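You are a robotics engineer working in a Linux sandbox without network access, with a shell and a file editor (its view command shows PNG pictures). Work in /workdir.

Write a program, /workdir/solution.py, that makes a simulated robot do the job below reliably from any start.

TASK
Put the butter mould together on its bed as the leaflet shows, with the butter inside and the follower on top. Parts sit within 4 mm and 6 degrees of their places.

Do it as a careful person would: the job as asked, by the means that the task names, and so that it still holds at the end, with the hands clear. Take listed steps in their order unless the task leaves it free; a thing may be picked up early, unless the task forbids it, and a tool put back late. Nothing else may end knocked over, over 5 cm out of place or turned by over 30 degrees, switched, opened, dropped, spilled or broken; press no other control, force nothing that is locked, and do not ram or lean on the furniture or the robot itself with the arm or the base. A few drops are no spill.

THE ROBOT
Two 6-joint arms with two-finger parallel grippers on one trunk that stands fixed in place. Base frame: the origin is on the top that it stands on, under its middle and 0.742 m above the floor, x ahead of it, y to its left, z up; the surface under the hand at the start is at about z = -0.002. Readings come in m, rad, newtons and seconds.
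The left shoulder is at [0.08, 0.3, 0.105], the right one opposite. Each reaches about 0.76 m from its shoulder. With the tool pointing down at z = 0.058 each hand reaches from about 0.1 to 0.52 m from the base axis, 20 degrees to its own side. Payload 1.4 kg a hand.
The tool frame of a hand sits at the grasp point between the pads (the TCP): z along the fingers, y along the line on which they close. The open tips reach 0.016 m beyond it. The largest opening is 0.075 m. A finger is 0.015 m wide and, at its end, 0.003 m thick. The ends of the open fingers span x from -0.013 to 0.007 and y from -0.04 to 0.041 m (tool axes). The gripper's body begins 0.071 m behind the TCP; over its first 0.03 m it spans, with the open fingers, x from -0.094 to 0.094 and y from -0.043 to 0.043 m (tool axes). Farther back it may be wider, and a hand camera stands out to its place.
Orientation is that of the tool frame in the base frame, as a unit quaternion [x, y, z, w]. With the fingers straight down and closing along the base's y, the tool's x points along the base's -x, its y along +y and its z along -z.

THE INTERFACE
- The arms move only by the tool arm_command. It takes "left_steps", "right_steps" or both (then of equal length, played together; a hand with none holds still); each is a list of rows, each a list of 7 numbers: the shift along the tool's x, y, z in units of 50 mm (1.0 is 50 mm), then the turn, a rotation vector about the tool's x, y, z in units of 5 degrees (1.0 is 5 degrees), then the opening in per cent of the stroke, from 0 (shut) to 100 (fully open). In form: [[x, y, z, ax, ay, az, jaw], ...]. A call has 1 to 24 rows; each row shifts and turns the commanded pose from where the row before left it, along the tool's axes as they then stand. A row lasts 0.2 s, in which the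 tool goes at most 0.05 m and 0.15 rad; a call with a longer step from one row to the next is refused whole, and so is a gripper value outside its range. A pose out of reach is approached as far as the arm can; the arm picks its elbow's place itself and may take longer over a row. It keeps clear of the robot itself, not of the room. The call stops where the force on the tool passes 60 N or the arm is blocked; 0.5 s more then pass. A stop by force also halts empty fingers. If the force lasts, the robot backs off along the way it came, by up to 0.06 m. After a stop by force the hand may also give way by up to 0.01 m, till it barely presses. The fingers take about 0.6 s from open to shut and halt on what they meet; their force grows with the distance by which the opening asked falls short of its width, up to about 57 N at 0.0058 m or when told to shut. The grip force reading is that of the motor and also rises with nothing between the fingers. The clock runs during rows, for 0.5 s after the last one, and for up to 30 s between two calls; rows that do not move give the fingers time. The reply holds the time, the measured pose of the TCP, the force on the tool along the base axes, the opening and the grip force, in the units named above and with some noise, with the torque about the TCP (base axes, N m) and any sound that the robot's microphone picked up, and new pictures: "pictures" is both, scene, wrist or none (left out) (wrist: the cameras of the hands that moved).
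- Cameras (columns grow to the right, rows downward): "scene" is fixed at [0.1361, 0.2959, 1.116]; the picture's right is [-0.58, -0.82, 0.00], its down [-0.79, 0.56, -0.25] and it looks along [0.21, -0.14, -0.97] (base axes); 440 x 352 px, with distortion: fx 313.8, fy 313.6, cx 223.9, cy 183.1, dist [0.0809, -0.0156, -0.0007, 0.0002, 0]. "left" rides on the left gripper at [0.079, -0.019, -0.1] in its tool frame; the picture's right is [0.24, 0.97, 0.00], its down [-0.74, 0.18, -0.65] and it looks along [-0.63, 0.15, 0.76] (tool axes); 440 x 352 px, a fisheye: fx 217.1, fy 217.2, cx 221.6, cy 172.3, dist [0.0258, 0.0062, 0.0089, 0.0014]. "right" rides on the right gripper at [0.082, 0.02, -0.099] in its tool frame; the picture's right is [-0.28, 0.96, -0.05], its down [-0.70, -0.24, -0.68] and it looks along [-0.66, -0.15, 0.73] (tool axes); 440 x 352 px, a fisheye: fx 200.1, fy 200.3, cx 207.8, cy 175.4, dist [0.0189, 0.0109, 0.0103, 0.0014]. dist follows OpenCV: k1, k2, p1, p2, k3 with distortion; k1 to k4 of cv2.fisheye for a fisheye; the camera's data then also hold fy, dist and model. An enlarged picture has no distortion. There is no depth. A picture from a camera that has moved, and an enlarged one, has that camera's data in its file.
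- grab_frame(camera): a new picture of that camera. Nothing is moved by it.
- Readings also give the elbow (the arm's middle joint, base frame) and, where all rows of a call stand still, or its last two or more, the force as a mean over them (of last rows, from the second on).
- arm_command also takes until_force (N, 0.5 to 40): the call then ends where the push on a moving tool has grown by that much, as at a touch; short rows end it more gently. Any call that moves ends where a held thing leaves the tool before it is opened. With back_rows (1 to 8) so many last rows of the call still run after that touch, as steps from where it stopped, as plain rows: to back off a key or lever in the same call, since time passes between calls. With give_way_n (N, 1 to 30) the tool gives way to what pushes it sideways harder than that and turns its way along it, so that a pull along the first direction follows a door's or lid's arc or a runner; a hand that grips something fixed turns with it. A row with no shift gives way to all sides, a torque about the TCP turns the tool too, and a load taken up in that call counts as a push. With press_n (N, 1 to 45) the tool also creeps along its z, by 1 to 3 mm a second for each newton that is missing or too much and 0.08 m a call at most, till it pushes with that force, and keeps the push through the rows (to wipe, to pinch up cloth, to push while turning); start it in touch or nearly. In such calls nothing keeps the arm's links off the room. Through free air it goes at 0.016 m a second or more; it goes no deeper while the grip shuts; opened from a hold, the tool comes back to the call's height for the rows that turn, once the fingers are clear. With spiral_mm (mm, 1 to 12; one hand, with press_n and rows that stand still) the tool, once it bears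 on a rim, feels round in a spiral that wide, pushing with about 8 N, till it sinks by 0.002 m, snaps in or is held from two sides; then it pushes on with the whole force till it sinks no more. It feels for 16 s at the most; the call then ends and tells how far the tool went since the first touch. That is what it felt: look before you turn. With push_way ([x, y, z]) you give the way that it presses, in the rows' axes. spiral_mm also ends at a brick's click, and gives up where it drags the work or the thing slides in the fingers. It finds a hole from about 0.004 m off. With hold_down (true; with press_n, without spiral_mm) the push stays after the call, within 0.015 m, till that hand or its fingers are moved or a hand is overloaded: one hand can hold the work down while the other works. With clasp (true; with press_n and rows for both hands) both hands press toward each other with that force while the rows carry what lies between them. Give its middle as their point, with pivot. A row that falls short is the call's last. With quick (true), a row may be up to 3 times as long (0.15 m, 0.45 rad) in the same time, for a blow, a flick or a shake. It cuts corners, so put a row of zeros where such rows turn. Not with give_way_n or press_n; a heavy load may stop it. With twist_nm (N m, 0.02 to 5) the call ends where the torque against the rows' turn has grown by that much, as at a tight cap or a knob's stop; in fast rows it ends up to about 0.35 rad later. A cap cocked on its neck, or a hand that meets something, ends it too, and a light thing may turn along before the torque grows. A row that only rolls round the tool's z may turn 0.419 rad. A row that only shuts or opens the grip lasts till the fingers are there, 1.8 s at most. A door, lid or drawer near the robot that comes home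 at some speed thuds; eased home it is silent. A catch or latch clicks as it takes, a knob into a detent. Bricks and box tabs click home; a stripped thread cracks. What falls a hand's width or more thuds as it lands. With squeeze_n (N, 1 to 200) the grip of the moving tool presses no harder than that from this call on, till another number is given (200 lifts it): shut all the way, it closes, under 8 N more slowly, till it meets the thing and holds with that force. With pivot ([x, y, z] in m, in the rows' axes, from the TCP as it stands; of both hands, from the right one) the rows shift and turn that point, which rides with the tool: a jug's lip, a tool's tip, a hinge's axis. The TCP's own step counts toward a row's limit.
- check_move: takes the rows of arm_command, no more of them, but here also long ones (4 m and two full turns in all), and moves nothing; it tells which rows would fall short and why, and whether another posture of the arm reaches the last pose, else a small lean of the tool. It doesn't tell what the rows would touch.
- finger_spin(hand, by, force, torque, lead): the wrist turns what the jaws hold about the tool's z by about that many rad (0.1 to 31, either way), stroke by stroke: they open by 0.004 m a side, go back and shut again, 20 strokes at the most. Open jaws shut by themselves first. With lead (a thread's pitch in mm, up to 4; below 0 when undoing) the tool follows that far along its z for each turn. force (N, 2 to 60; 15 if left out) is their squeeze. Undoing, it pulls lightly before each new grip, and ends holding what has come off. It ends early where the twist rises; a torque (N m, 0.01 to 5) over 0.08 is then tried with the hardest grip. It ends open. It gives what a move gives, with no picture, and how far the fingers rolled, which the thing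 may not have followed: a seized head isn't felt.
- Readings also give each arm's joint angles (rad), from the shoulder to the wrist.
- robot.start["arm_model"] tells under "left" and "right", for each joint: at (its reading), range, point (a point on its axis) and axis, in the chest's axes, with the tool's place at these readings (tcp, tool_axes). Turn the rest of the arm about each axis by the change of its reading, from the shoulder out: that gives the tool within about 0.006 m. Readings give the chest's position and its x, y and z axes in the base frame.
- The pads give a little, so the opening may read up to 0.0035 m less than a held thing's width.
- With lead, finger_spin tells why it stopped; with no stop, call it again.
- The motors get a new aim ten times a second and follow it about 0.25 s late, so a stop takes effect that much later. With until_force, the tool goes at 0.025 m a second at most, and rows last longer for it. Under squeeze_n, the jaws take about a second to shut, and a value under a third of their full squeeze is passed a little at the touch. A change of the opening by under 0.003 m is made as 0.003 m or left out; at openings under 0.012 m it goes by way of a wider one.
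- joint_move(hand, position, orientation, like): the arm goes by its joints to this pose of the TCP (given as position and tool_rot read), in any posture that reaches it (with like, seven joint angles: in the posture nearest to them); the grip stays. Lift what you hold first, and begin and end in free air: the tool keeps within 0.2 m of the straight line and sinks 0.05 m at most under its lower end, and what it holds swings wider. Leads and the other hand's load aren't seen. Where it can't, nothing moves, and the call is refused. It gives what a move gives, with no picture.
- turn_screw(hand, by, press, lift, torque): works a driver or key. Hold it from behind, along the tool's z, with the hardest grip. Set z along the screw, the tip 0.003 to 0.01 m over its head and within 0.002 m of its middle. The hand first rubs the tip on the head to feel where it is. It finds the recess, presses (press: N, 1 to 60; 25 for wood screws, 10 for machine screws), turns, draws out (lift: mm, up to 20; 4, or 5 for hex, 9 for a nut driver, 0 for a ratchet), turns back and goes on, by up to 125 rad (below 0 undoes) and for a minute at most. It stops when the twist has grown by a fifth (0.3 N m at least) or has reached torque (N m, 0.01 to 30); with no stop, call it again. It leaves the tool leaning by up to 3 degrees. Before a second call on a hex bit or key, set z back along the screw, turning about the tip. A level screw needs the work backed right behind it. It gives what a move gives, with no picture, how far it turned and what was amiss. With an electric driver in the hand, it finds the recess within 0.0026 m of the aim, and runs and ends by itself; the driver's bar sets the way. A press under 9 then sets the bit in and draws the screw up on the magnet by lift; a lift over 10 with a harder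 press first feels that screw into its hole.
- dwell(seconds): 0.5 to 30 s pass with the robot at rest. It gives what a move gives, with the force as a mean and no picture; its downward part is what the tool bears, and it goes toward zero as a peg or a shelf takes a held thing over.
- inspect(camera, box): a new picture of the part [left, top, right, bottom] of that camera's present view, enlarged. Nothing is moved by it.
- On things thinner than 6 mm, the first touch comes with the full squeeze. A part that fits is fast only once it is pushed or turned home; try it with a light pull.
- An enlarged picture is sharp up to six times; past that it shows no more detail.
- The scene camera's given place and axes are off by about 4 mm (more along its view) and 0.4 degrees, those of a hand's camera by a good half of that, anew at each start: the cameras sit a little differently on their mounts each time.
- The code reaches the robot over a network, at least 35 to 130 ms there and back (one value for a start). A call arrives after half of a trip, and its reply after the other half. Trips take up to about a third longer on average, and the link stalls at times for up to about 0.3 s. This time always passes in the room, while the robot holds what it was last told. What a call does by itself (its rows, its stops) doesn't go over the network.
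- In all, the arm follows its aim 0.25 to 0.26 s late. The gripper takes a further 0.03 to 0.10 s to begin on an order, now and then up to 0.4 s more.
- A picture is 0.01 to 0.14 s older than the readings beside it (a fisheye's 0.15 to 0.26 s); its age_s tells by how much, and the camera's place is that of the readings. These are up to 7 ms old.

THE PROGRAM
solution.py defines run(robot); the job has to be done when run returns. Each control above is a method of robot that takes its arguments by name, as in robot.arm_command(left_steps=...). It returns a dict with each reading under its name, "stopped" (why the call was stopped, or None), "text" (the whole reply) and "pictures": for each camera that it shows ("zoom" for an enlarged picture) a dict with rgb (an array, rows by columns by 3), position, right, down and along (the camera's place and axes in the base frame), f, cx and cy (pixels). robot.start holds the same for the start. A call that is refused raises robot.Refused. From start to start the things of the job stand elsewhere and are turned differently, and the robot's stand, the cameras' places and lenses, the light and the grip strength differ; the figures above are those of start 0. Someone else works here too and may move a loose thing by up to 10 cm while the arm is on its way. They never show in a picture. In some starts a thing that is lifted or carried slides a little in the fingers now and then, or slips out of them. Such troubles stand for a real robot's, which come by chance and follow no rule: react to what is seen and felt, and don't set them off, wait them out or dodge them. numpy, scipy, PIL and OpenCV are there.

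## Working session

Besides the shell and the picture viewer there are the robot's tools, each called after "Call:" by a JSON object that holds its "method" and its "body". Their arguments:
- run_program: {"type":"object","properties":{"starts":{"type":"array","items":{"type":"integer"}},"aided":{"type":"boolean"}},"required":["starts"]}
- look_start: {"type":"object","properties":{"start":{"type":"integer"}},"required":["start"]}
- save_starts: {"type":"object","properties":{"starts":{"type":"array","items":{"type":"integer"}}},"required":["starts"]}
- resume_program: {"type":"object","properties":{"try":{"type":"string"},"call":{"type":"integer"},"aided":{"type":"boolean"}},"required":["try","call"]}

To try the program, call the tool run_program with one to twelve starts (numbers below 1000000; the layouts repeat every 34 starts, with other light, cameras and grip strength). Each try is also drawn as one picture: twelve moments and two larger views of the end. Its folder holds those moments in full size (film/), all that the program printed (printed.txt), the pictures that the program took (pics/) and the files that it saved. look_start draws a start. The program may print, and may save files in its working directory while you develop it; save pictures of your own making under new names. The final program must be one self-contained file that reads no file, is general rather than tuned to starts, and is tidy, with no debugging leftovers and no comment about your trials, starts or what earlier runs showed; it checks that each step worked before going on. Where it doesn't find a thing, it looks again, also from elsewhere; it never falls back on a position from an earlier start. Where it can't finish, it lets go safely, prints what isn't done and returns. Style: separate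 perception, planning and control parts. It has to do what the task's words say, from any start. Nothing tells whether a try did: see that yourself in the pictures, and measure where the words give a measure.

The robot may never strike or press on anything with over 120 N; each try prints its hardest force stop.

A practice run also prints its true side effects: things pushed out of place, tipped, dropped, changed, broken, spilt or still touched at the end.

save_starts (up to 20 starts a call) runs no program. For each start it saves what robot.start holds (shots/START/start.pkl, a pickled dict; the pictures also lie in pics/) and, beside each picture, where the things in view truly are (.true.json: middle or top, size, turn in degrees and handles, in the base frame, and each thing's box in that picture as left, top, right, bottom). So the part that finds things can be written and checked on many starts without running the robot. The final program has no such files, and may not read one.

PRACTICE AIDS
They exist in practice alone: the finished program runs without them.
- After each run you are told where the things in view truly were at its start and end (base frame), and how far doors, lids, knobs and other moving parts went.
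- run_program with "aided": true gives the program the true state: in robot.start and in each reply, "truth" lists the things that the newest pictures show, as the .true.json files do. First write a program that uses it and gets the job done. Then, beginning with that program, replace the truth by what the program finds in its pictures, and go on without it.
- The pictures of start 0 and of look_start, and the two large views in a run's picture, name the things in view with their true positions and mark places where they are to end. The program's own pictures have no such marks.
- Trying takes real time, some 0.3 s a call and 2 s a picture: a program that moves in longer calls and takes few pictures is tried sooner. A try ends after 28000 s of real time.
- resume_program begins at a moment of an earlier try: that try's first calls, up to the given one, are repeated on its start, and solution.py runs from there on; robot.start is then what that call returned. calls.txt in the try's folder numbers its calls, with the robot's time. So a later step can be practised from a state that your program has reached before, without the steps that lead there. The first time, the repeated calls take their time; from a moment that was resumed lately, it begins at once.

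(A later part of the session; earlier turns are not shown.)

```bash
cd /workdir && cat src/j_job.py
```

```text
# ======================================================================================
# The job
# ======================================================================================

class Hands:
    """What the two arms do together: look at things, and take, place and push them."""

    OVERVIEW = dict(right=[(0.2, -0.1, 1.33, 1.42, 0, 0), (0.45, -0.2, 1.25, 1.4, -0.55, 1.5)],
                    left=[(0.5, -0.1, 1.33, 1.42, 0, 0), (1.2, -0.25, 1.6, 1.4, 0.6, -1.85)])
    MORE_VIEWS = [("left", (-0.35, -0.1, 1.4, 1.4, 0.7, -1.15)), ("left", (0.5, -0.1, 1.4, 1.4, 0.6, -1.5)),
                  ("right", (0.9, -0.1, 1.35, 1.4, -0.6, 1.3)), ("left", (0.0, -0.2, 1.3, 1.2, 0.0, 0.0))]

    def __init__(self, robot):
        self.limbs = {hand: Limb(hand, robot.start) for hand in HANDS}
        self.arms = {limb: Arm(robot, limb, self.limbs) for limb in self.limbs.values()}
        self.cameras = Cameras(robot, self.limbs)
        self.scene = Scene(self.cameras)
        self.mould = Mould(self.scene)
        self.butter_slips = 0       # each makes the next grip on it firmer

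    def other(self, limb):
        return next(other for other in self.arms if other is not limb)

    def empty(self):
        return [limb for limb in self.arms if not limb.held]

    def room(self, limb):
        other = self.other(limb)
        return Room(self.scene, limb, limb.held,
                    Room(self.scene, other).bulk([other.posture], other.stance.opening, other.cargo))

    def travel(self, limb, posture, right_of_way=True):
        """Takes an arm to a posture; if the other one is idle and bars the way, it is sent aside."""
        try:
            path = self.room(limb).path(posture)
        except Trouble:
            if right_of_way and not self.other(limb).held:
                path = Room(self.scene, limb, limb.held).path(posture)
                debug("MAKEWAY", limb.hand)
                self.watch(limb, list(path[5::6]), limb.kin.forward(path[-1:])[:, :3, 3])
            path = self.room(limb).path(posture, 1)
        debug("travel", limb.hand, posture)
        self.arms[limb].travel(path, 0.8 if limb.held else 1.0)

    # ---- looking ----

    def survey(self):
        """The first look round, from high postures that are safe before anything is known."""
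        scene, cameras = self.scene, self.cameras
        for hand, postures in self.OVERVIEW.items():
            self.arms[self.limbs[hand]].visit(postures)
            cameras.measure_mount(hand)
        points = area(scene.WORK_MIDDLE, scene.WORK_RADIUS, scene.level)
        pictures = [cameras.mosaic(name, points) for name in cameras.lenses]
        for hand, posture in self.MORE_VIEWS:
            self.arms[self.limbs[hand]].visit([posture])
            pictures.append(cameras.mosaic(hand, points))
            debug_save("survey", (scene, pictures), None)
            scene.survey(pictures)
            debug("survey", scene.missing(), scene.kit.scale)
            if scene.holder and scene.of_kind("leaflet"):
                break
            pictures = pictures[-2:] + [cameras.mosaic("scene", points)]

    def explore(self):
        """Looks for what is missing, closely, where the table has not been seen well."""
        points, weights = self.scene.blind_spots()
        for limb in sorted(self.empty(), key=lambda limb: norm(points - limb.kin.foot) @ weights):
            posture, quality = self.room(limb).lookout(points, weights, 0.27,
                                                       other_eye=self.cameras.fixed.local[:3, 3], inertia=0)
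            weights = weights * (1 - 0.8 * quality)
            with contextlib.suppress(*MISHAPS):
                self.post(limb, posture)
        around = np.concatenate([points + step for step in 0.04 * np.vstack([np.eye(3), -np.eye(3)[:2]])])
        pictures = [self.cameras.mosaic(name, around) for name in ["scene"] + [limb.hand for limb in self.empty()]]
        debug_save("survey", (self.scene, pictures), self.scene.kit)
        self.scene.survey(pictures)
        debug("explored", self.scene.missing())

    def post(self, limb, posture):
        """Takes an empty hand to a posture from which it is to look."""
        if norm(posture - limb.posture) > 0.01:
            self.travel(limb, posture, False)
        self.arms[limb].open(WIDEST)

    def watch(self, limb, postures, points):
        """Sends the other arm out of the way of these postures, to where its camera sees the points."""
        idle, stance = self.other(limb), self.other(limb).stance
        taken = Room(self.scene, limb).bulk(postures + [limb.posture], WIDEST)
        self.post(idle, self.room(idle).lookout(points, np.ones(len(points)), 0.33, taken,
                                                self.cameras.fixed.local[:3, 3])[0])
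        if idle.stance is not stance:
            self.scene.register(self.cameras.whole(idle.hand))

    def locate(self, part, limb, site=None, shifts=4, turns=3):
        doubt = level_doubt(part, (shifts, shifts, shifts / 2), turns)
        if part is limb.held:
            into = carry(inverse(part.local) @ inverse(PAD))
            askew = np.arccos(np.abs(part.local[1, :3]).max()) / DEG * (part.kind not in ("pin", "follower"))
            doubt = into @ spread((shifts, 0.7, shifts), (1 + askew / 2, 2 * turns, 1.5 + askew / 4)) @ into.T
        if not self.scene.locate(part, limb, doubt, site):
            raise Trouble("the %s is not where it was" % part.kind)

    def examine(self, parts):
        """Looks at some parts from the best places that the empty hands can take; gives those that were not seen."""
        points = np.concatenate([apply(part.world, part.shape.corners[::5]) for part in parts])
        points = points[points[:, 2] >= np.median(points[:, 2])] + 0.004 * UP
        limbs = sorted(self.empty(), key=lambda limb: norm(points.mean(0) - limb.kin.foot))
        for limb in limbs:
            with contextlib.suppress(*MISHAPS):
                self.post(limb, self.room(limb).lookout(points, np.ones(len(points)), 0.24, None,
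                                                        self.cameras.fixed.local[:3, 3], 0)[0])
        return [part for part in parts if not any(self.scene.locate(part, limb, level_doubt(part, shifts, 0.7 * shifts))
                                                  for limb, shifts in zip(limbs * 2, (2.5, 5)))]

    # ---- handling ----

    def fetch(self, leg):
        """Picks a part up; False if it lies so far from where it was thought to that a new plan is needed."""
        part, limb = leg.part, leg.limb
        self.watch(limb, leg.postures(leg.spot.track) + leg.postures(self.mould.way_out(part)),
                   apply(leg.spot.track[1], dots(part.shape)))
        if not self.grasp(leg):
            return False
        lift = self.mould.way_out(part)
        limb.take(part)
        taken, middle = limb.tool, apply(part.local, part.shape.centre)
        self.arms[limb].glide(lift[0] @ inverse(lift[1]) @ taken, 5 * MM)
        self.locate(part, limb)
        slide = apply(limb.tool, middle)[2] - part.centre[2]
        if part.kind == "butter" and slide > 4 * MM:
            self.butter_slips += 1
            self.arms[limb].glide(shift(z=slide) @ taken)
            self.release(limb)
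        return part is limb.held

    def grasp(self, leg):
        """Closes in on a part, looking on the way, and shuts the fingers on it; False if it has moved too far."""
        part, limb, arm = leg.part, leg.limb, self.arms[leg.limb]
        planned, room = part.world @ leg.grip, Room(self.scene, limb, part)
        openings = np.minimum(leg.width + 2 * np.array([0.011, 0.007, FINGER_GAP]), WIDEST)
        self.travel(limb, limb.kin.solve(planned @ shift(z=-APPROACH)))
        arm.open(max(limb.stance.opening, openings[0]))
        for back, shifts, turns, within in ((0.028, 4, 3, 2 * MM), (0, 2, 2, 1.2 * MM)):
            self.locate(part, limb, shifts=shifts, turns=turns)
            tool = part.world @ leg.grip
            if (size_of(twist_between(planned, tool), 0.05) > 0.012
                    or room.margin(limb.kin.solve(tool @ shift(z=-back))) < 0):
                return False
            arm.open(max(openings,
                         key=lambda opening: min(room.clearance(limb.kin.solve(tool)[None], opening)[0][0], 0.004)))
            if not back and limb.stance.opening < leg.width + 2 * FINGER_GAP:
                arm.glide(tool @ shift(z=-0.02), 0.7 * MM)
            arm.glide(tool @ shift(z=-back), within)
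        if norm(arm.miss()[:3]) > 2 * MM:
            arm.relax()
        if part.kind in ("side", "end") and 0.8 < abs(leg.grip[1, 1]) < 0.995 and lean(part.world) < 15 * DEG:
            self.square_up(leg)
        if part.kind == "butter":
            arm.pinch(leg.width, min(6.5 + 0.6 * self.butter_slips, 8.3))
        else:
            arm.shut(200)
        if not -11 * MM < limb.stance.opening - leg.width < 3 * MM or limb.stance.opening < 3 * MM:
            raise Trouble("the fingers missed the %s" % part.kind)
        return True

    def square_up(self, leg):
        """Leans a board over on its foot till it is square to fingers that have come at it askew."""
        arm, part, closing = self.arms[leg.limb], leg.part, leg.grip[:3, 1]
        leaning, tips = part.local @ turn(x=np.arctan(closing[2] / closing[1])), apply(leg.grip, (0, 0, 0.01))
        arm.open(leg.width + 2 * MM)
        across = shift(*(apply(leaning, tips) - apply(part.local, tips)))
        arm.glide(across @ part.local @ leg.grip @ shift(z=0.006), 2 * MM)
        part.local = leaning

    def deliver(self, leg):
        """Leads the held part along its track and lets it go there, unless it has shifted and needs a new plan."""
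        part, limb, arm, track = leg.part, leg.limb, self.arms[leg.limb], leg.spot.track
        self.watch(limb, leg.postures(track), apply(track[1], dots(part.shape)))
        if self.mould.entered(part)[0] is None:
            self.travel(limb, limb.kin.solve(track[0] @ inverse(part.local)))
        for _ in range(1 if part.kind in ("bar", "pin") else 2):
            self.locate(part, limb, track[-1])
            if size_of(twist_between(leg.grip, inverse(part.local)), 0.06) > 6 * MM:
                return None
            if leg.relay:
                return self.take_over(leg.relay)
            arm.glide(track[0] @ inverse(part.local), 2 * MM)
            arm.glide(track[1] @ inverse(part.local), 1.2 * MM)
            self.locate(part, limb, track[-1], 1.5, 1)
            arm.glide(track[1] @ inverse(part.local), 1.0 * MM)
            through = all(arm.ease(where @ inverse(part.local), part.kind not in ("pin", "butter"))
                          for where in track[2:])
            arm.relax()
            seen = self.scene.locate(part, limb, level_doubt(part, 1.5, 1.5)) or part.kind != "butter"
            away, angle = self.mould.offset(part, track[-1])
            debug("placed", part.kind, through, away / MM, angle / DEG)
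            if seen and norm(away) < (6 if len(track) == 3 else 4 if through else 2.5) * MM and angle < 6 * DEG:
                return self.release(limb)
            if part.kind != "bar":
                arm.glide(shift(*(track[0] - track[-1])[:3, 3]) @ track[-1] @ inverse(part.local))
        raise Trouble("the %s does not go in" % part.kind)

    def draw_out(self, part):
        """Pulls a held bar out of the mortise that it is in."""
        limb, out = next(limb for limb in self.arms if limb.held is part), self.mould.entered(part)[1]
        if part.kind == "bar" and out is not None:
            if not self.arms[limb].ease(part.world @ shift(out) @ self.scene.kit.at(-128) @ inverse(part.local)):
                raise Trouble("the bar does not come out")

    def take_over(self, leg):
        """Takes a part out of the other hand."""
        giver = self.other(leg.limb)
        if self.grasp(leg):
            giver.let_go()
            leg.limb.take(leg.part)
            self.withdraw(giver)
            self.locate(leg.part, leg.limb)

    def withdraw(self, limb):
        self.arms[limb].open(limb.stance.opening + 2 * FINGER_GAP + 2 * MM)
        self.arms[limb].glide(limb.tool @ shift(z=-APPROACH))

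    def release(self, limb):
        part = limb.held
        limb.let_go()
        self.withdraw(limb)
        seat = self.mould.entered(part)[0]
        if seat is not None and part.kind != "bar":
            self.mould.align(part, seat)
        self.locate(part, limb, shifts=3, turns=2)
        debug("released", part.kind, [(self.mould.offset(part, seat)[0] / MM, self.mould.offset(part, seat)[1] / DEG) for seat in [seat] if seat is not None])

    def push(self, leg):
        """Pushes a part along a track with shut fingers."""
        part, limb, arm, track = leg.part, leg.limb, self.arms[leg.limb], leg.spot.track
        run_up = inverse(track[0]) @ part.local
        self.watch(limb, leg.postures(track) + leg.postures(track[:2]), apply(track[-1], dots(part.shape)))
        arm.shut(200)
        self.travel(limb, limb.kin.solve(track[0] @ leg.grip @ shift(z=-APPROACH)))
        self.locate(part, limb)
        if norm(twist_between(track[0] @ run_up, part.local)[:3]) > 6 * MM:
            return
        arm.glide(track[0] @ leg.grip, 1.5 * MM)
        all(arm.ease(where @ leg.grip) for where in track[2:])
        arm.relax()
        start, part.local = part.local, limb.tool @ inverse(leg.grip) @ blend(np.eye(4), run_up, -0.3)
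        arm.glide(limb.tool @ inverse(leg.grip) @ inverse(run_up) @ leg.grip)
        arm.glide(limb.tool @ shift(z=-APPROACH))
        if self.mould.entered(part)[0] is None:
            self.trace(part, limb, start)
        else:
            self.locate(part, limb)
        debug("pushed", md(twist_between(track[-1], part.local)))

    def trace(self, part, limb, start):
        """Finds a part on the way along which it was shoved; it may have slid off the fingers early."""
        end = part.local
        for share in (1, 0.65, 0.3, 0):
            part.local = blend(start, end, share)
            if self.scene.locate(part, limb, level_doubt(part, (12, 12, 6), 9)):
                break
        moved, planned = (norm(apply(where, part.shape.corners) - apply(start, part.shape.corners)).mean()
                          for where in (part.local, end))
        if moved < 0.3 * planned:
            raise Trouble("the %s has not gone where it was pushed" % part.kind)

    def back_off(self, limb):
        """Frees a hand from where a step broke off."""
        arm, part = self.arms[limb], limb.held
        arm.relax()
        arm.await_fingers()
        if part and not limb.still_holds():
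            limb.let_go()
            self.scene.lose(part)
            self.butter_slips += part.kind == "butter"
        if limb.held:
            lift = self.mould.way_out(part)
            if gaps_between(self.room(limb).bodies, apply(limb.tool, limb.cargo)).min() < 0.01 or part.centre[2] < 0.05:
                arm.glide(lift[0] @ inverse(lift[1]) @ limb.tool)
            self.locate(part, limb, shifts=8, turns=10)
        elif self.room(limb).clearance(limb.posture[None], limb.stance.opening)[0][0] < 0.01:
            arm.open(limb.stance.opening + 2 * FINGER_GAP * (arm.jaw == 0))
            arm.glide(limb.tool @ shift(z=-APPROACH))


class Job:
    """Looks, plans and moves, one carry at a time, till every part has been seen in its seat."""

    MOST_STEPS, MOST_SETBACKS, MOST_LOOKS = 100, 10, 8

    def __init__(self, robot):
        self.hands = Hands(robot)
        self.scene, self.mould, self.planner = self.hands.scene, self.hands.mould, Planner(self.hands.scene)
        self.part, self.goals = None, []        # what is being handled, and where it is to go
        self.offers, self.stage = 0, None       # how often it was taken there with this grip, and what was due at first
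        self.block_place = None                 # where the pin holder belongs, if it had to be moved
        self.looks, self.pushes, self.checked = 4, {}, False

    def run(self):
        try:
            self.hands.survey()
            for _ in range(self.MOST_STEPS) if self.scene.bed else ():
                if not self.attempt():
                    break
        except MISHAPS as trouble:
            print("Stopped: %s." % trouble)
        finally:
            self.finish()

    def attempt(self):
        """Does one step, or recovers from it; False when there is no more to do."""
        try:
            return self.step()
        except MISHAPS as trouble:
            debug("TROUBLE", trouble if isinstance(trouble, Trouble) else traceback.format_exc())
            self.planner.whim += 1
            self.recover()
            if self.planner.whim > self.MOST_SETBACKS:
                raise trouble
            return True

    def recover(self):
        for limb in self.hands.arms:
            limb.setbacks.append(limb.posture)
            with contextlib.suppress(*MISHAPS):
                self.hands.back_off(limb)
        if self.part in self.scene.bodies and not self.part.parent:
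            self.check_on(self.part)
        disturbed = [body for body in self.scene.marks() if body.misses and self.mould.entered(body)[0] is not None]
        if disturbed and self.part and self.part.parent:
            self.hands.examine(disturbed)
        self.looks = 3 * bool(self.scene.lost)

    def check_on(self, body):
        if self.hands.examine([body]):
            self.scene.lose(body)
            self.looks = 3

    def step(self):
        if self.part and self.part.parent:
            return self.bring()
        self.part, kind = None, self.due()
        strays = [body for body in self.scene.bodies if body.misses > 1 and body.kind in Kit.MASSES]
        if strays and kind:
            self.check_on(strays[0])
        elif self.scene.missing() and (self.looks > 0 or kind and not self.waiting(kind)):
            if self.looks <= -self.MOST_LOOKS:
                return False
            self.looks -= 1
            self.hands.explore()
        elif kind:
            self.checked = False
            self.advance(kind)
        elif self.block_place is not None and self.scene.of_kind("block"):
            goals = [from_above(shift(x, y) @ self.block_place, 100 * np.hypot(x, y))
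                     for x, y in itertools.product((-0.015, 0, 0.015), repeat=2)]
            if self.carry(self.planner.carry(self.scene.of_kind("block")[0], goals, True), goals):
                self.block_place = None
        elif not self.checked:
            self.checked = True
            self.hands.examine([part for part in self.scene.bodies
                                if part.kind != "butter" and self.mould.entered(part)[0] is not None])
        else:
            return False
        return True

    def due(self):
        """The kind of part that comes next."""
        self.mould.straighten()
        return next((kind for kind in self.mould.undone() if not self.past_mending(kind)), None)

    def waiting(self, kind):
        return [part for part in self.scene.of_kind(kind) if not self.mould.sits(part)]

    def past_mending(self, kind):
        """Tells whether parts are built in by later ones and have already been pushed in vain."""
        order = list(self.scene.kit.seats())
        later = [part for other in order[order.index(kind) + 1:] for part in self.scene.of_kind(other)]
        return any(map(self.mould.sits, later)) and all(self.pushes.get(part, 0) >= 2 for part in self.waiting(kind))

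    def advance(self, kind):
        """Does one step toward filling the seats of one kind."""
        mould, planner = self.mould, self.planner
        parts = [part for part in self.waiting(kind) if mould.litters(part) and planner.whim < 3] or self.waiting(kind)
        for part in parts:
            seat, out = mould.entered(part)
            if seat is None or mould.stands_free(part) or kind == "bar" and out > 37 * self.scene.kit.mm:
                continue
            if self.pushes.get(part, 0) < 2:
                self.part, self.pushes[part] = part, self.pushes.get(part, 0) + 1
                leg = planner.push_home(part)
                if leg:
                    debug("PUSH", kind, out / MM, leg.limb.hand, leg.cost)
                    return self.hands.push(leg)
        leg = planner.cheapest([planner.carry(part, mould.ways_in(part)) for part in parts])
        cost = leg.cost if leg else np.inf
        for part in parts if cost > planner.DEAR else ():
            shove = planner.shove(part, cost)
            bound = min(cost, shove.cost + planner.DEAR) if shove else cost
            clearing = planner.clearing(part, mould.ways_in(part), bound)
            if clearing:
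                debug("CLEAR", kind, cost, clearing[0].part.kind)
                if clearing[0].part.kind == "block" and self.block_place is None:
                    self.block_place = clearing[0].part.local
                return self.carry(*clearing)
            if shove:
                debug("SHOVE", kind, cost, shove.cost, shove.limb.hand, part.world, shove.spot.track[-1])
                self.part = part
                return self.hands.push(shove)
        self.part = parts[0]
        return self.carry(leg, leg and mould.ways_in(leg.part))

    def carry(self, leg, goals):
        if not leg:
            raise Trouble("the hands cannot get at what comes next")
        debug("LEG", leg.part.kind, leg.limb.hand, leg.cost, leg.grip, leg.part.world, leg.spot.track[-1])
        self.part, self.goals, self.offers, self.stage = leg.part, goals, 0, self.due()
        return self.hands.fetch(leg) and self.bring()

    def bring(self):
        """Takes the held part toward its goals; it is set down if that keeps failing or has undone an earlier step."""
        self.offers += 1
        threaded = self.part.kind == "bar" and self.mould.entered(self.part)[0] is not None
        goals = self.mould.ways_in(self.part) if threaded else self.goals
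        hopeful = self.offers == 1 or self.offers < 4 + 2 * threaded and self.due() == self.stage
        leg = hopeful and self.planner.carry(self.part, goals, threaded) or self.set_down()
        debug("BRING", bool(leg.relay), leg.cost, leg.grip, leg.spot.track[-1])
        self.pushes.pop(self.part, None)
        self.hands.deliver(leg)
        if self.mould.entered(self.part)[0] is not None:
            self.planner.whim = 0
        return True

    def set_down(self):
        self.hands.draw_out(self.part)
        for rest in (self.scene.kit.rests(self.part.kind)[0], None):
            leg = self.planner.carry(self.part, self.planner.free_spots(self.part, rest=rest), True)
            if leg:
                return leg
        raise Trouble("there is no place to set the %s down" % self.part.kind)

    def finish(self):
        """Leaves the hands empty and clear, and tells what is not done."""
        for limb in self.hands.arms if self.scene.bed else ():
            with contextlib.suppress(*MISHAPS):
                if limb.held:
                    self.hands.deliver(self.set_down())
            with contextlib.suppress(*MISHAPS):
                if limb.held and self.mould.entered(limb.held)[0] is not None:
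                    self.hands.release(limb)
                self.hands.back_off(limb)
        for limb in self.hands.empty() * 2 if self.scene.bed else ():
            with contextlib.suppress(*MISHAPS):
                self.hands.post(limb, np.array(self.hands.OVERVIEW[limb.hand][0]))
        undone = self.mould.undone() if self.scene.bed else list(self.scene.kit.seats())
        print("Not in place: %s." % ", ".join(undone) if undone else "The mould is put together.")
```

```bash
cd /workdir && cat src/i_control.py; cat dev/harness.py dev/main.py dev/replay.py
```

```text
# ======================================================================================
# Control
# ======================================================================================

def strides(start, goal, length, angle):
    """Poses that lead evenly to the goal, in steps of at most this length and angle."""
    step = twist_between(start, goal)
    count = int(max(norm(step[:3]) / length, norm(step[3:]) / angle)) + 1
    return [blend(start, goal, k / count) for k in range(1, count)] + [goal]


class Arm:
    """Moves one arm. The soft joints stop short of their aim, so the aim is set ahead by a lead."""

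    ROW_UNITS = np.array([0.05] * 3 + [5 * DEG] * 3)
    MOST_LEAD = np.array([6 * MM, 6 * MM, 8 * MM] + [1.5 * DEG] * 3)
    STIFFNESS = np.array([80, 80, 80, 10, 10, 10])      # N m for a radian, of each joint
    FRICTION = np.array([0.2, 0.42, 0.33, 0.22, 0.25, 0.21]) * DEG      # how far short of its aim a joint stops
    JAW_STIFFNESS = 6.5 / MM
    PAD_GIVE = (0, 2.8, 4.6, 8.7, 20), np.array([0, 1.4, 2.1, 3.1, 4]) * MM     # on butter, under so many newtons

    def __init__(self, robot, limb, limbs):
        self.robot, self.limb, self.limbs = robot, limb, limbs
        self.aim, self.jaw = limb.stance.read, 100.0
        self.rebase()

    def braced(self, q):
        """The aims with which the joints bear the held part in these postures."""
        if not self.limb.held:
            return q
        heights = self.limb.kin.forward(q[..., None, :] + 1e-4 * np.eye(7, 6))[..., 2, :] @ self.limb.held.local[:, 3]
        return q + 9.81 * self.limb.load * (heights[..., :6] - heights[..., 6:]) / 1e-4 / self.STIFFNESS

    def rebase(self):
        """Counts from where the tool has come to rest."""
        self.target, self.lead = self.limb.stance.read, np.zeros(6)

    def aim_for(self, q, coming_from):
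        """The aim with which the free arm comes to rest in a posture."""
        return self.limb.kin.forward(self.braced(q) + self.FRICTION * np.tanh((q - coming_from) / (0.15 * DEG)))

    def settle(self, before):
        """Makes good the drift of the robot's own record of the aim, after a free move from the given aim."""
        self.rebase()
        likely = self.aim_for(*self.limb.kin.solve(np.array([self.target, self.target @ inverse(self.aim) @ before])))
        self.aim = blend(self.aim, likely, np.clip(size_of(twist_between(self.aim, likely)) / (5 * MM), 0.5, 1))

    def play(self, aims, **options):
        kin = self.limb.kin
        aims = [aim if aim is self.aim else kin.forward(kin.confine(kin.solve(aim))) for aim in aims]
        aims = [aim for a, b in zip([self.aim] + aims, aims) for aim in strides(a, b, 0.048, 0.148)]
        for first in range(0, len(aims), 24):
            some = np.array([self.aim, *aims[first:first + 24]])
            steps = twist_between(some[:-1], some[1:]).round(9) / self.ROW_UNITS
            self.send([[*map(float, step), self.jaw] for step in steps], some[-1], **options)

    def send(self, rows, aim, **options):
        """Has the robot run rows that end at the given aim."""
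        try:
            reply = self.robot.arm_command(**{self.limb.hand + "_steps": rows}, **options)
        except self.robot.Refused as refusal:
            self.rebase()
            raise Trouble(str(refusal))
        for limb in self.limbs.values():
            limb.update(reply)
        fault = reply["stopped"] or "out of reach" in reply["text"] and "a pose was out of reach"
        self.aim = self.limb.reading(reply) if fault else aim
        if reply["stopped"] or size_of(twist_between(self.aim, aim)) > 12 * MM:
            self.rebase()
            raise Trouble(fault)

    def sweep(self, postures, pace=1.0):
        """Runs through joint readings, with a soft start and end."""
        kin = self.limb.kin
        poses = kin.forward(kin.confine(self.braced(postures)))
        poses[0] = self.aim
        steps = twist_between(poses[:-1], poses[1:])
        clock = np.append(0, np.cumsum(np.maximum(norm(steps[:, :3]) / 0.04, norm(steps[:, 3:]) / 0.14) + 1e-9)) / pace
        count = int(clock[-1]) + 3
        speeds = np.minimum(np.minimum(np.arange(count) + 1, count - np.arange(count)), 3)
        places = np.interp(np.cumsum(speeds) / speeds.sum() * clock[-1], clock, np.arange(len(poses))) - 1e-9
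        aims = [blend(poses[int(at)], poses[int(at) + 1], at % 1) for at in places]
        self.play(aims + aims[-1:])
        debug("swept", self.limb.hand, len(aims), md(twist_between(self.aim, self.limb.stance.read)))
        self.settle(aims[-3])

    def visit(self, postures):
        """Goes straight from one joint reading to the next."""
        stops = [self.limb.kin.solve(self.limb.stance.read)] + postures
        self.sweep(np.concatenate([np.linspace(a, b, 30) for a, b in zip(stops, stops[1:])]))

    def travel(self, path, pace=1.0):
        """Follows a planned path of true postures."""
        limb, kin = self.limb, self.limb.kin
        knots = np.linspace(0, len(path) - 1, 7).astype(int)
        offsets = (kin.solve(np.array([limb.stance.read, *map(limb.reading_for, kin.forward(path[knots[1:]]))]))
                   - path[knots])
        self.sweep(path + np.transpose([np.interp(np.arange(len(path)), knots, column) for column in offsets.T]), pace)

    def miss(self):
        """From the reading to the target, along and about the world's axes."""
        read = self.limb.stance.read
        return np.append(self.target[:3, 3] - read[:3, 3], rotvec(self.target @ inverse(read)))

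    def steer(self, target, tries, within, speed=0.008):
        self.target, miss = target, np.zeros(6)
        for _ in range(tries):
            plain = self.aim_for(*self.limb.kin.solve(np.array([target, self.limb.stance.read])))
            aim = pose(turn(*self.lead[3:])[:3, :3] @ plain[:3, :3], plain[:3, 3] + self.lead[:3])
            self.play(strides(self.aim, aim, speed, 8 * speed) + [aim])
            before, miss = miss, self.miss()
            gain = 0.35 if before[:3] @ miss[:3] < 0 else np.clip(size_of(miss) / (3.5 * MM), 0.35, 1)
            self.lead = np.clip(self.lead + gain * miss, -self.MOST_LEAD, self.MOST_LEAD)
            debug("steer", md(miss), md(self.lead))
            if size_of(miss) < within:
                break

    def glide(self, tool, within=np.inf):
        """Goes straight to a true pose through free air."""
        self.steer(self.limb.reading_for(tool), 5, within, 0.012)
        debug("glide", md(self.miss()), md(self.lead), REC.last[self.limb.hand + "_wrist_force"])
        if norm(self.miss()[:3]) > within + 7 * MM:
            raise Trouble("the %s hand is held up" % self.limb.hand)

    def ease(self, tool, insist=True):
        """Leads the tool to a true pose through light touches; False where something stops it."""
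        start, goal = self.target, self.limb.reading_for(tool)
        way = goal[:3, 3] - start[:3, 3]
        count = int(norm(way) / 0.008) + 1
        for k in range(1, count + 1):
            self.steer(blend(start, goal, k / count), 3 if k == count else 1, 1.0 * MM, 0.005)
            debug("ease", k, count, md(self.miss()), md(self.lead), REC.last[self.limb.hand + "_wrist_force"])
            if norm(self.miss()[:3]) > 5.5 * MM and not (insist and self.wiggle()):
                return False
        return True

    def wiggle(self):
        """Rocks the tool while it goes on pushing; True if that has freed it."""
        way, aim = unit(self.miss()[:3]), self.aim
        rocks = []
        for k in range(14):
            size = np.sin(np.pi * (k + 1) / 14)
            aside, about = (np.sin(k * rate + np.arange(3) * 2.1) * size for rate in (1.1, 0.75))
            rocks.append(shift(*np.cross(way, aside) * 6 * MM) @ aim @ turn(*about * 1.5 * DEG))
        self.play(rocks)
        debug("wiggle", md(self.miss()), REC.last[self.limb.hand + "_wrist_force"])
        return norm(self.miss()[:3]) < 4 * MM

    def relax(self):
        """Takes the push off whatever the tool touches."""
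        self.lead = np.zeros(6)
        self.steer(self.limb.stance.read, 1, np.inf)

    def open(self, width, **options):
        jaw = float(np.clip(100 * width / WIDEST, 0, 100))
        if abs(jaw - self.jaw) > 1:
            self.jaw = jaw
            self.play([self.aim], **options)

    def shut(self, squeeze):
        self.jaw = 0.0
        self.play([self.aim] * 3, squeeze_n=squeeze)
        self.await_fingers()

    def pinch(self, width, force):
        """Grips butter of at most this width with up to this force.

        Told to shut, the jaws would go in steps of 3 mm, which is too coarse. So they touch it ever deeper, from
        an open start each time, and are told to shut only to keep their grip. As they overdo any closing that
        is still due when they touch, each order is at once followed by a wider one, too near to be carried out.
        """
        span, wanted = width + 4 * MM, 3.3
        for _ in range(10):
            start, depth = self.notch(span), np.interp(wanted, *self.PAD_GIVE) + wanted / self.JAW_STIFFNESS
            goal = start - np.floor((start - width + depth) / MM) * MM
            opening, felt = self.feel(goal + np.array([0.25, 1.45, 1.45]) * MM, 4)
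            debug("pinch", width / MM, (width - goal) / MM, opening / MM, felt)
            width, wanted = opening + np.interp(felt, *self.PAD_GIVE), force
            if felt > force - 1.5:
                break
            with contextlib.suppress(Trouble):
                self.relax()
        self.shut(float(max(felt - 2.3, 1)))

    def notch(self, width):
        """Opens the jaws to about this width, and finds their setting more finely than it can be read.

        They travel in whole millimetres, so each order for a half shows on which side of a guess they stand.
        """
        setting = self.feel([width] * 2, 2)[0]
        for step, doubt in ((3.5, 0.16), (-3.5, 0.08), (3.5, 0.04)):
            setting += step * MM
            setting += np.sign(self.feel([setting] * 2, 1)[0] - setting) * (0.5 - doubt) * MM
        return setting

    def feel(self, widths, readings):
        """Sends the jaws to some openings in turn; gives the opening that they reach and their force."""
        jaws = [float(min(100 * width / WIDEST, 100)) for width in widths]
        self.jaw = jaws[-1]
        with contextlib.suppress(Trouble):      # the robot may take a faint touch for a slip
            self.send([[0.0] * 6 + [jaw] for jaw in jaws], self.aim, squeeze_n=200)
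        replies = [self.robot.dwell(seconds=0.5) for _ in range(readings)]
        return np.mean([[reply[self.limb.hand + name] for name in ("_grip_width", "_finger_force")]
                        for reply in replies], axis=0)

    def await_fingers(self):
        for _ in range(8):
            before = self.limb.stance.opening
            self.play([self.aim])
            if before - self.limb.stance.opening < MM:
                break
        debug("shut", self.limb.stance.opening / MM, REC.last[self.limb.hand + "_finger_force"])

# ---------------- dev harness ----------------
import glob, pickle, time, os, json, io, traceback, zlib
np.set_printoptions(precision=2,suppress=True,linewidth=200)
_KITS={}
class _P(pickle.Pickler):
    def persistent_id(s,o):
        if isinstance(o,type) and globals().get(o.__name__) is o and o.__name__ not in('Rotation','ConvexHull'): return ('cls',o.__name__)
        if isinstance(o,Rec): return ('robot',)
        if s.kit is not None:
            if o is s.kit: return ('kit',float(o.scale))
            if isinstance(o,Shape):
                for k,v in s.kit.shapes.items():
                    if v is o: return ('shape',float(s.kit.scale),k)
    def reducer_override(s,o):
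        if isinstance(o,Picture):
            d={k:v for k,v in o.__dict__.items() if k not in('smooth','ground')}
            return (_PicMaker,(),d)
        return NotImplemented
class _PicMaker:
    def __setstate__(s,d):
        s.__dict__.update(d);s.smooth=cv2.GaussianBlur(s.rgb.astype(np.uint16)<<8,(0,0),0.7);s.__class__=Picture
class _U(pickle.Unpickler):
    def persistent_load(s,p):
        if p[0]=='cls': return globals()[p[1]]
        if p[0]=='robot': return REC
        if p[1] not in _KITS: _KITS[p[1]]=Kit(p[1])
        return _KITS[p[1]] if p[0]=='kit' else _KITS[p[1]].shapes[p[2]]
def save(path,o,kit=None):
    b=io.BytesIO();p=_P(b);p.kit=kit;p.dump(o);open(path,'wb').write(zlib.compress(b.getvalue(),1))
Job.stage=None;Hands.butter_slips=0;Hands.butter_lack=0.0;Limb.setbacks=[];Scene.facings={};Kinematics.offsets=np.zeros(6);Shape.hue=Hue(WHITE)
def restore(path):
    o=_U(io.BytesIO(zlib.decompress(open(path,'rb').read()))).load();S=o[0] if isinstance(o,tuple) else getattr(o,'scene',None)
    if isinstance(S,Scene):
        for a,b in zip(S.cameras.stand,robot_stand()): a.shape=b.shape
    return o
class Rec:
    def __init__(s,robot,n=0):
        s.r=robot;s.start=robot.start;s.Refused=robot.Refused;s.n=n;s.t=robot.start.get('time',0);s.t0=time.time();s.log=open('log.txt','w',buffering=1);s.truths=[(0,robot.start.get('truth'))];s.k=0;s.wait=0
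    def __getattr__(s,name):
        f=getattr(s.r,name)
        def call(**k):
            t=time.time();r=f(**k);s.n+=1;s.wait+=time.time()-t;s.t=r.get('time',s.t);s.last=r
            if r.get('truth'): s.truths.append((s.n,r['truth']))
            if r.get('stopped'): debug('STOPPED',r['stopped'])
            if name=='arm_command' and any(w in r['text'] for w in ('short','reach','clear')): debug('TEXT',*[l for l in r['text'].split('\n') if any(w in l for w in ('short','reach','clear'))])
            for key in r:
                if 'sound' in key and r[key]: debug('SOUND',r[key])
            return r
        return call
REC=None;VERB=[];QUIET={'ev','seek','leaf','top'}
def fmt(x):
    if isinstance(x,(float,np.floating)): return '%.2f'%x
    if isinstance(x,np.ndarray) and x.shape==(4,4): return '<%s>'%' '.join('%.1f'%v for v in [*x[:3,3]/MM,*rotvec(x)/DEG])
    if isinstance(x,(np.ndarray,tuple,list)): return '['+' '.join(fmt(v) for v in x)+']'
    return str(x)
def md(t): return np.asarray(t)/np.array([MM]*3+[DEG]*3)
def debug(tag,*a):
    if REC is None:
        if tag in VERB or 'all' in VERB: print(tag,*map(fmt,a))
    elif tag not in QUIET: print(REC.n,'%.0f'%(time.time()-REC.t0),tag,*map(fmt,a),file=REC.log)
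def debug_save(tag,o,kit):
    if REC is not None: save('%s_%04d.pkl'%(tag,REC.n),o,kit)
def _cal_state(s,d):
    s.__dict__.update(d)
    if 'lessons' in d: return
    s.lessons={};k=0
    for i,((q,lin,*_),rows) in enumerate(zip(d['seen'],d['rows'])):
        v=d['values'][k:k+len(rows)];k+=len(rows);read=s.kin.forward(q);J=s.kin.jacobian(q)
        unitp=J*np.array([0,1,1.5,4,4,4])*2*DEG*(read[2,:3]@J[:3]);load=(lin[:,12:18]*unitp).sum()/(unitp**2).sum()
        u,R=s.features(read,load)
        if len(rows): s.lessons[i]=np.column_stack([R[:len(rows),:6],rows@R[:,6:],v-rows@u])
    s.digest()
Calibration.__setstate__=_cal_state
def report(job):
    S=job.scene;o=[]
    for p in S.bodies:
        seat,out=job.mould.entered(p)
        if seat is not None: a,g=job.mould.offset(p,seat);o.append('%s %.1f/%.1f'%(p.kind[:3],norm(a)/MM,g/DEG))
    debug('END',S.bed.local,S.kit.scale,*o)
def run(robot):
    global REC
    cfg=CFG
    REC=robot=Rec(robot)
    try:
        if cfg.get('resume'):
            job=restore(glob.glob('/workdir/'+cfg['resume'])[0]);REC.n=int(cfg['resume'][-8:-4])
        else:
            job=Job(robot)
            if not cfg.get("nosurvey"): job.hands.survey()
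        if cfg.get('hook'): exec(open('/workdir/dev/'+cfg['hook']).read(),dict(globals(),job=job,cfg=cfg))
        for _ in range(cfg.get('steps',job.MOST_STEPS)):
            debug_save('ck',job,job.scene.kit)
            if cfg.get('until')=='survey' and not (job.scene.missing() and job.looks>0): break
            if cfg.get('until','survey')!='survey' and cfg['until'] not in job.mould.undone(): break
            if REC.n>cfg.get('cap',2200): debug('FAIL','cap');break
            if not job.attempt(): break
    except Exception as e:
        debug('FAIL',traceback.format_exc());print(REC.n,repr(e))
    json.dump(REC.truths,open('truth.json','w'))
    job.finish()
    if job.scene.bed: report(job)
    debug('TIME','real %.0f wait %.0f sim %.0f'%(time.time()-REC.t0,REC.wait,REC.t))
# replay.py RUN.. : re-measure saved looks in order with a fresh calibration
exec(open('/workdir/dev/lib.py').read())
EV=[]
def debug(tag,*a): EV.append((tag,a))
for run in sys.argv[1:]:
    d='/workdir/runs/%s_start%s/'%tuple(run.split('_'));fs=sorted(glob.glob(d+'look_*')+glob.glob(d+'survey_*'),key=lambda f:f[-8:-4])[:int(os.environ.get('N',40))]
    S1=restore([f for f in fs if 'look_' in f][0])[0];C={h:Calibration(l.kin) for h,l in S1.cameras.limbs.items()};out={h:[] for h in C};t=time.time()
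    for f in fs:
        o=restore(f);S=o[0]
        for h,l in S.cameras.limbs.items(): l.calibration=C[h]
        for p in (o[1] if 'survey_' in f else o[4][:1]):
            if not isinstance(p.mover,Stance): continue
            EV.clear();m=p.mover;m.expect();e=m.local;P=m.doubt
            ok=S1.register(p) if 'survey_' in f else S.measure(*o[1:])
            tw=twist_between(e,m.local);aim=[a for g,a in EV if g=='aim']
            out[m.limb.hand].append('%s%s%.0f/%.0f%s%s'%('S'*('survey_' in f),'' if ok else 'x',norm(tw[:3])/MM,tw@np.linalg.solve(P,tw),'[B%s %.2f>%.2f]'%(f[-7:-4],aim[0][1][0],aim[0][0][0]) if aim and len(aim[0])>1 else '',''.join('[W%d/%d %.0f]'%a for g,a in EV if g=='WEED')))
    print(run,'%.0fs'%(time.time()-t))
    for h in out: print(' ',h,*out[h])
```

```bash
cd /workdir && awk '{printf "%s:%s:%s ", $1,$2,substr($4,1,1)} END{print ""}' <(awk '$2>790' runs/074_start634/calls.txt); ls runs/074_start634/pics | tail -50 | tr '\n' ' '; cat mont.py
```

```text
708:790.7:a 709:791.8:d 710:792.9:d 711:793.8:a 712:794.9:d 713:795.9:a 714:796.9:d 715:797.9:a 716:799.0:d 717:800.4:a 718:801.4:d 719:802.5:d 720:803.6:d 721:804.6:d 722:805.6:a 723:806.8:a 724:807.9:d 725:808.9:d 726:809.9:a 727:811.0:d 728:811.9:a 729:813.0:d 730:814.0:a 731:815.1:d 732:816.4:a 733:817.5:d 734:818.6:d 735:819.6:d 736:820.7:d 737:821.9:a 738:822.7:a 739:824.2:a 740:824.3:g 741:824.4:i 742:824.5:i 743:824.6:i 744:832.1:a 745:832.2:g 746:832.3:i 747:832.4:i 748:832.4:i 749:834.3:a 750:835.9:a 751:836.8:a 752:836.9:g 753:837.0:i 754:837.1:i 755:837.1:i 756:838.8:a 757:840.0:a 758:840.9:a 759:841.9:a 760:842.0:g 761:842.0:i 762:842.1:i 763:842.2:i 764:843.9:a 765:845.7:a 766:845.8:g 767:845.9:i 768:845.9:i 769:846.0:i 770:850.0:a 771:850.1:g 772:853.6:a 773:854.6:a 774:854.7:g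 775:854.8:i 776:854.9:i 777:854.9:i 778:857.3:a 779:857.4:g 780:857.5:i 781:857.5:i 782:857.6:i 783:859.9:a 784:861.0:a 785:862.1:d 786:863.2:d 787:864.2:a 788:865.2:d 789:866.2:a 790:867.3:d 791:868.3:a 792:869.3:d 793:870.9:a 794:872.0:d 795:873.1:d 796:874.1:d 797:875.2:d 798:876.2:a 799:877.3:a 800:878.4:d 801:879.5:d 802:880.5:a 803:881.5:d 804:882.5:a 805:883.6:d 806:884.5:a 807:885.6:d 808:887.0:a 809:888.0:d 810:889.1:d 811:890.2:d 812:891.2:d 813:892.2:a 814:893.4:a 815:894.5:d 816:895.5:d 817:896.5:a 818:897.6:d 819:898.5:a 820:899.6:d 821:900.6:a 822:901.7:d 823:903.0:a 824:904.1:d 825:905.2:d 826:906.2:d 827:907.3:d 828:908.3:a 829:909.5:a 830:910.5:d 831:911.6:d 832:912.6:a 833:913.6:d 834:914.6:a 835:915.7:d 836:916.7:a 837:917.7:d 838:919.1:a 839:920.2:d 840:921.3:d 841:922.3:d 842:923.4:d 843:924.6:a 844:925.3:a 845:926.9:a 846:927.0:g 847:927.1:i 848:927.2:i 849:927.2:i 850:931.0:a 851:931.1:g 852:935.1:a 853:935.2:g 854:935.3:i 855:935.4:i 856:935.4:i 857:939.2:a 858:940.2:a 859:941.4:a 860:942.3:a 861:942.4:g 862:942.5:i 863:942.6:i 864:942.7:i 865:945.7:a 866:946.9:a 867:948.0:a 868:949.0:a 869:950.2:a 870:951.4:a 871:952.3:a 872:953.3:a 873:953.4:g 874:953.5:i 875:953.5:i 876:953.6:i 877:955.8:a 878:957.6:a 879:957.7:g 880:957.8:i 881:957.9:i 882:957.9:i 883:965.8:a 884:965.9:g 885:969.6:a 886:969.6:g 887:969.7:i 888:969.8:i 889:971.5:a 890:972.9:a 891:973.9:a 892:974.0:g 893:974.0:i 894:974.1:i 895:975.8:a 896:976.9:a 897:977.8:a 898:978.8:a 899:980.2:a 900:981.0:a 901:982.5:a 902:982.6:g 903:982.7:i 904:982.8:i 905:987.2:a 906:987.3:g 907:987.4:i 908:987.5:i 909:987.5:i 910:990.5:a 911:991.7:a 912:991.8:g 913:991.9:i 914:992.0:i 915:992.0:i 916:994.5:a 917:995.5:a 918:996.5:a 919:997.7:a 920:999.1:a 921:1000.0:a 922:1001.2:a 923:1002.4:a 924:1003.4:a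 925:1004.5:a 926:1005.5:a 927:1006.5:a 928:1007.5:a 929:1007.6:g 930:1007.6:i 931:1007.7:i 932:1007.8:i 933:1010.2:a 934:1012.0:a 935:1012.0:g 936:1012.1:i 937:1012.2:i 938:1012.3:i 939:1017.0:a 940:1017.9:a 941:1020.2:a 942:1020.3:g 943:1020.4:i 944:1020.4:i 945:1020.5:i 946:1022.6:g 947:1022.7:i 948:1022.7:i 949:1022.8:i 950:1025.5:g 951:1025.5:i 952:1025.6:i 953:1025.7:i 954:1027.5:g 955:1027.6:i 956:1027.7:i 957:1027.8:i 958:1030.0:g 959:1030.1:i 960:1030.2:i 961:1030.2:i 962:1035.1:g 963:1035.2:i 964:1035.3:i 965:1035.4:i 966:1040.1:g 967:1040.2:i 968:1040.2:i 969:1040.3:i 970:1042.0:g 971:1042.1:i 972:1042.2:i 973:1042.2:i 974:1043.7:g 975:1043.8:i 976:1043.9:i 977:1043.9:i 978:1047.0:a 979:1047.8:a 980:1048.8:a 981:1049.5:a 982:1052.3:a 983:1056.0:a 984:1057.6:a 985:1059.2:a 
953_zoom.json 953_zoom.png 954_zoom.json 954_zoom.png 956_left.json 956_left.png 957_zoom.json 957_zoom.png 958_zoom.json 958_zoom.png 959_zoom.json 959_zoom.png 962_left.json 962_left.png 963_zoom.json 963_zoom.png 964_zoom.json 964_zoom.png 965_zoom.json 965_zoom.png 980_left.json 980_left.png 981_zoom.json 981_zoom.png 982_zoom.json 982_zoom.png 983_zoom.json 983_zoom.png 986_left.json 986_left.png 987_zoom.json 987_zoom.png 988_zoom.json 988_zoom.png 989_zoom.json 989_zoom.png 993_left.json 993_left.png 994_zoom.json 994_zoom.png 995_zoom.json 995_zoom.png 996_zoom.json 996_zoom.png 997_left.json 997_left.png 998_zoom.json 998_zoom.png 999_zoom.json 999_zoom.png import pickle,numpy as np,cv2,sys
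def mont(ims,n,path):
    h=max(i.shape[0] for i in ims);w=max(i.shape[1] for i in ims)
    rows=(len(ims)+n-1)//n
    M=np.zeros((rows*h,n*w,3),np.uint8)
    for k,i in enumerate(ims):
        M[k//n*h:k//n*h+i.shape[0],k%n*w:k%n*w+i.shape[1]]=i
    cv2.imwrite(path,M[...,::-1])
if __name__=='__main__':
    ims=[]
    for s in range(34):
        d=pickle.load(open(f'shots/{s}/start.pkl','rb'))
        p=d['pictures']['scene']
        im=p['rgb'].copy();cv2.putText(im,str(s),(5,25),0,0.9,(255,0,255),2)
        ims.append(im)
        print(s,p['position'],p['along'],p['f'],p['rgb'].shape,d['left_position'],d['right_position'],d['pictures']['left']['f'],d['pictures']['left']['model'])
    for k in range(3): mont(ims[k*12:k*12+12],4,f'/tmp/m{k}.png')
```

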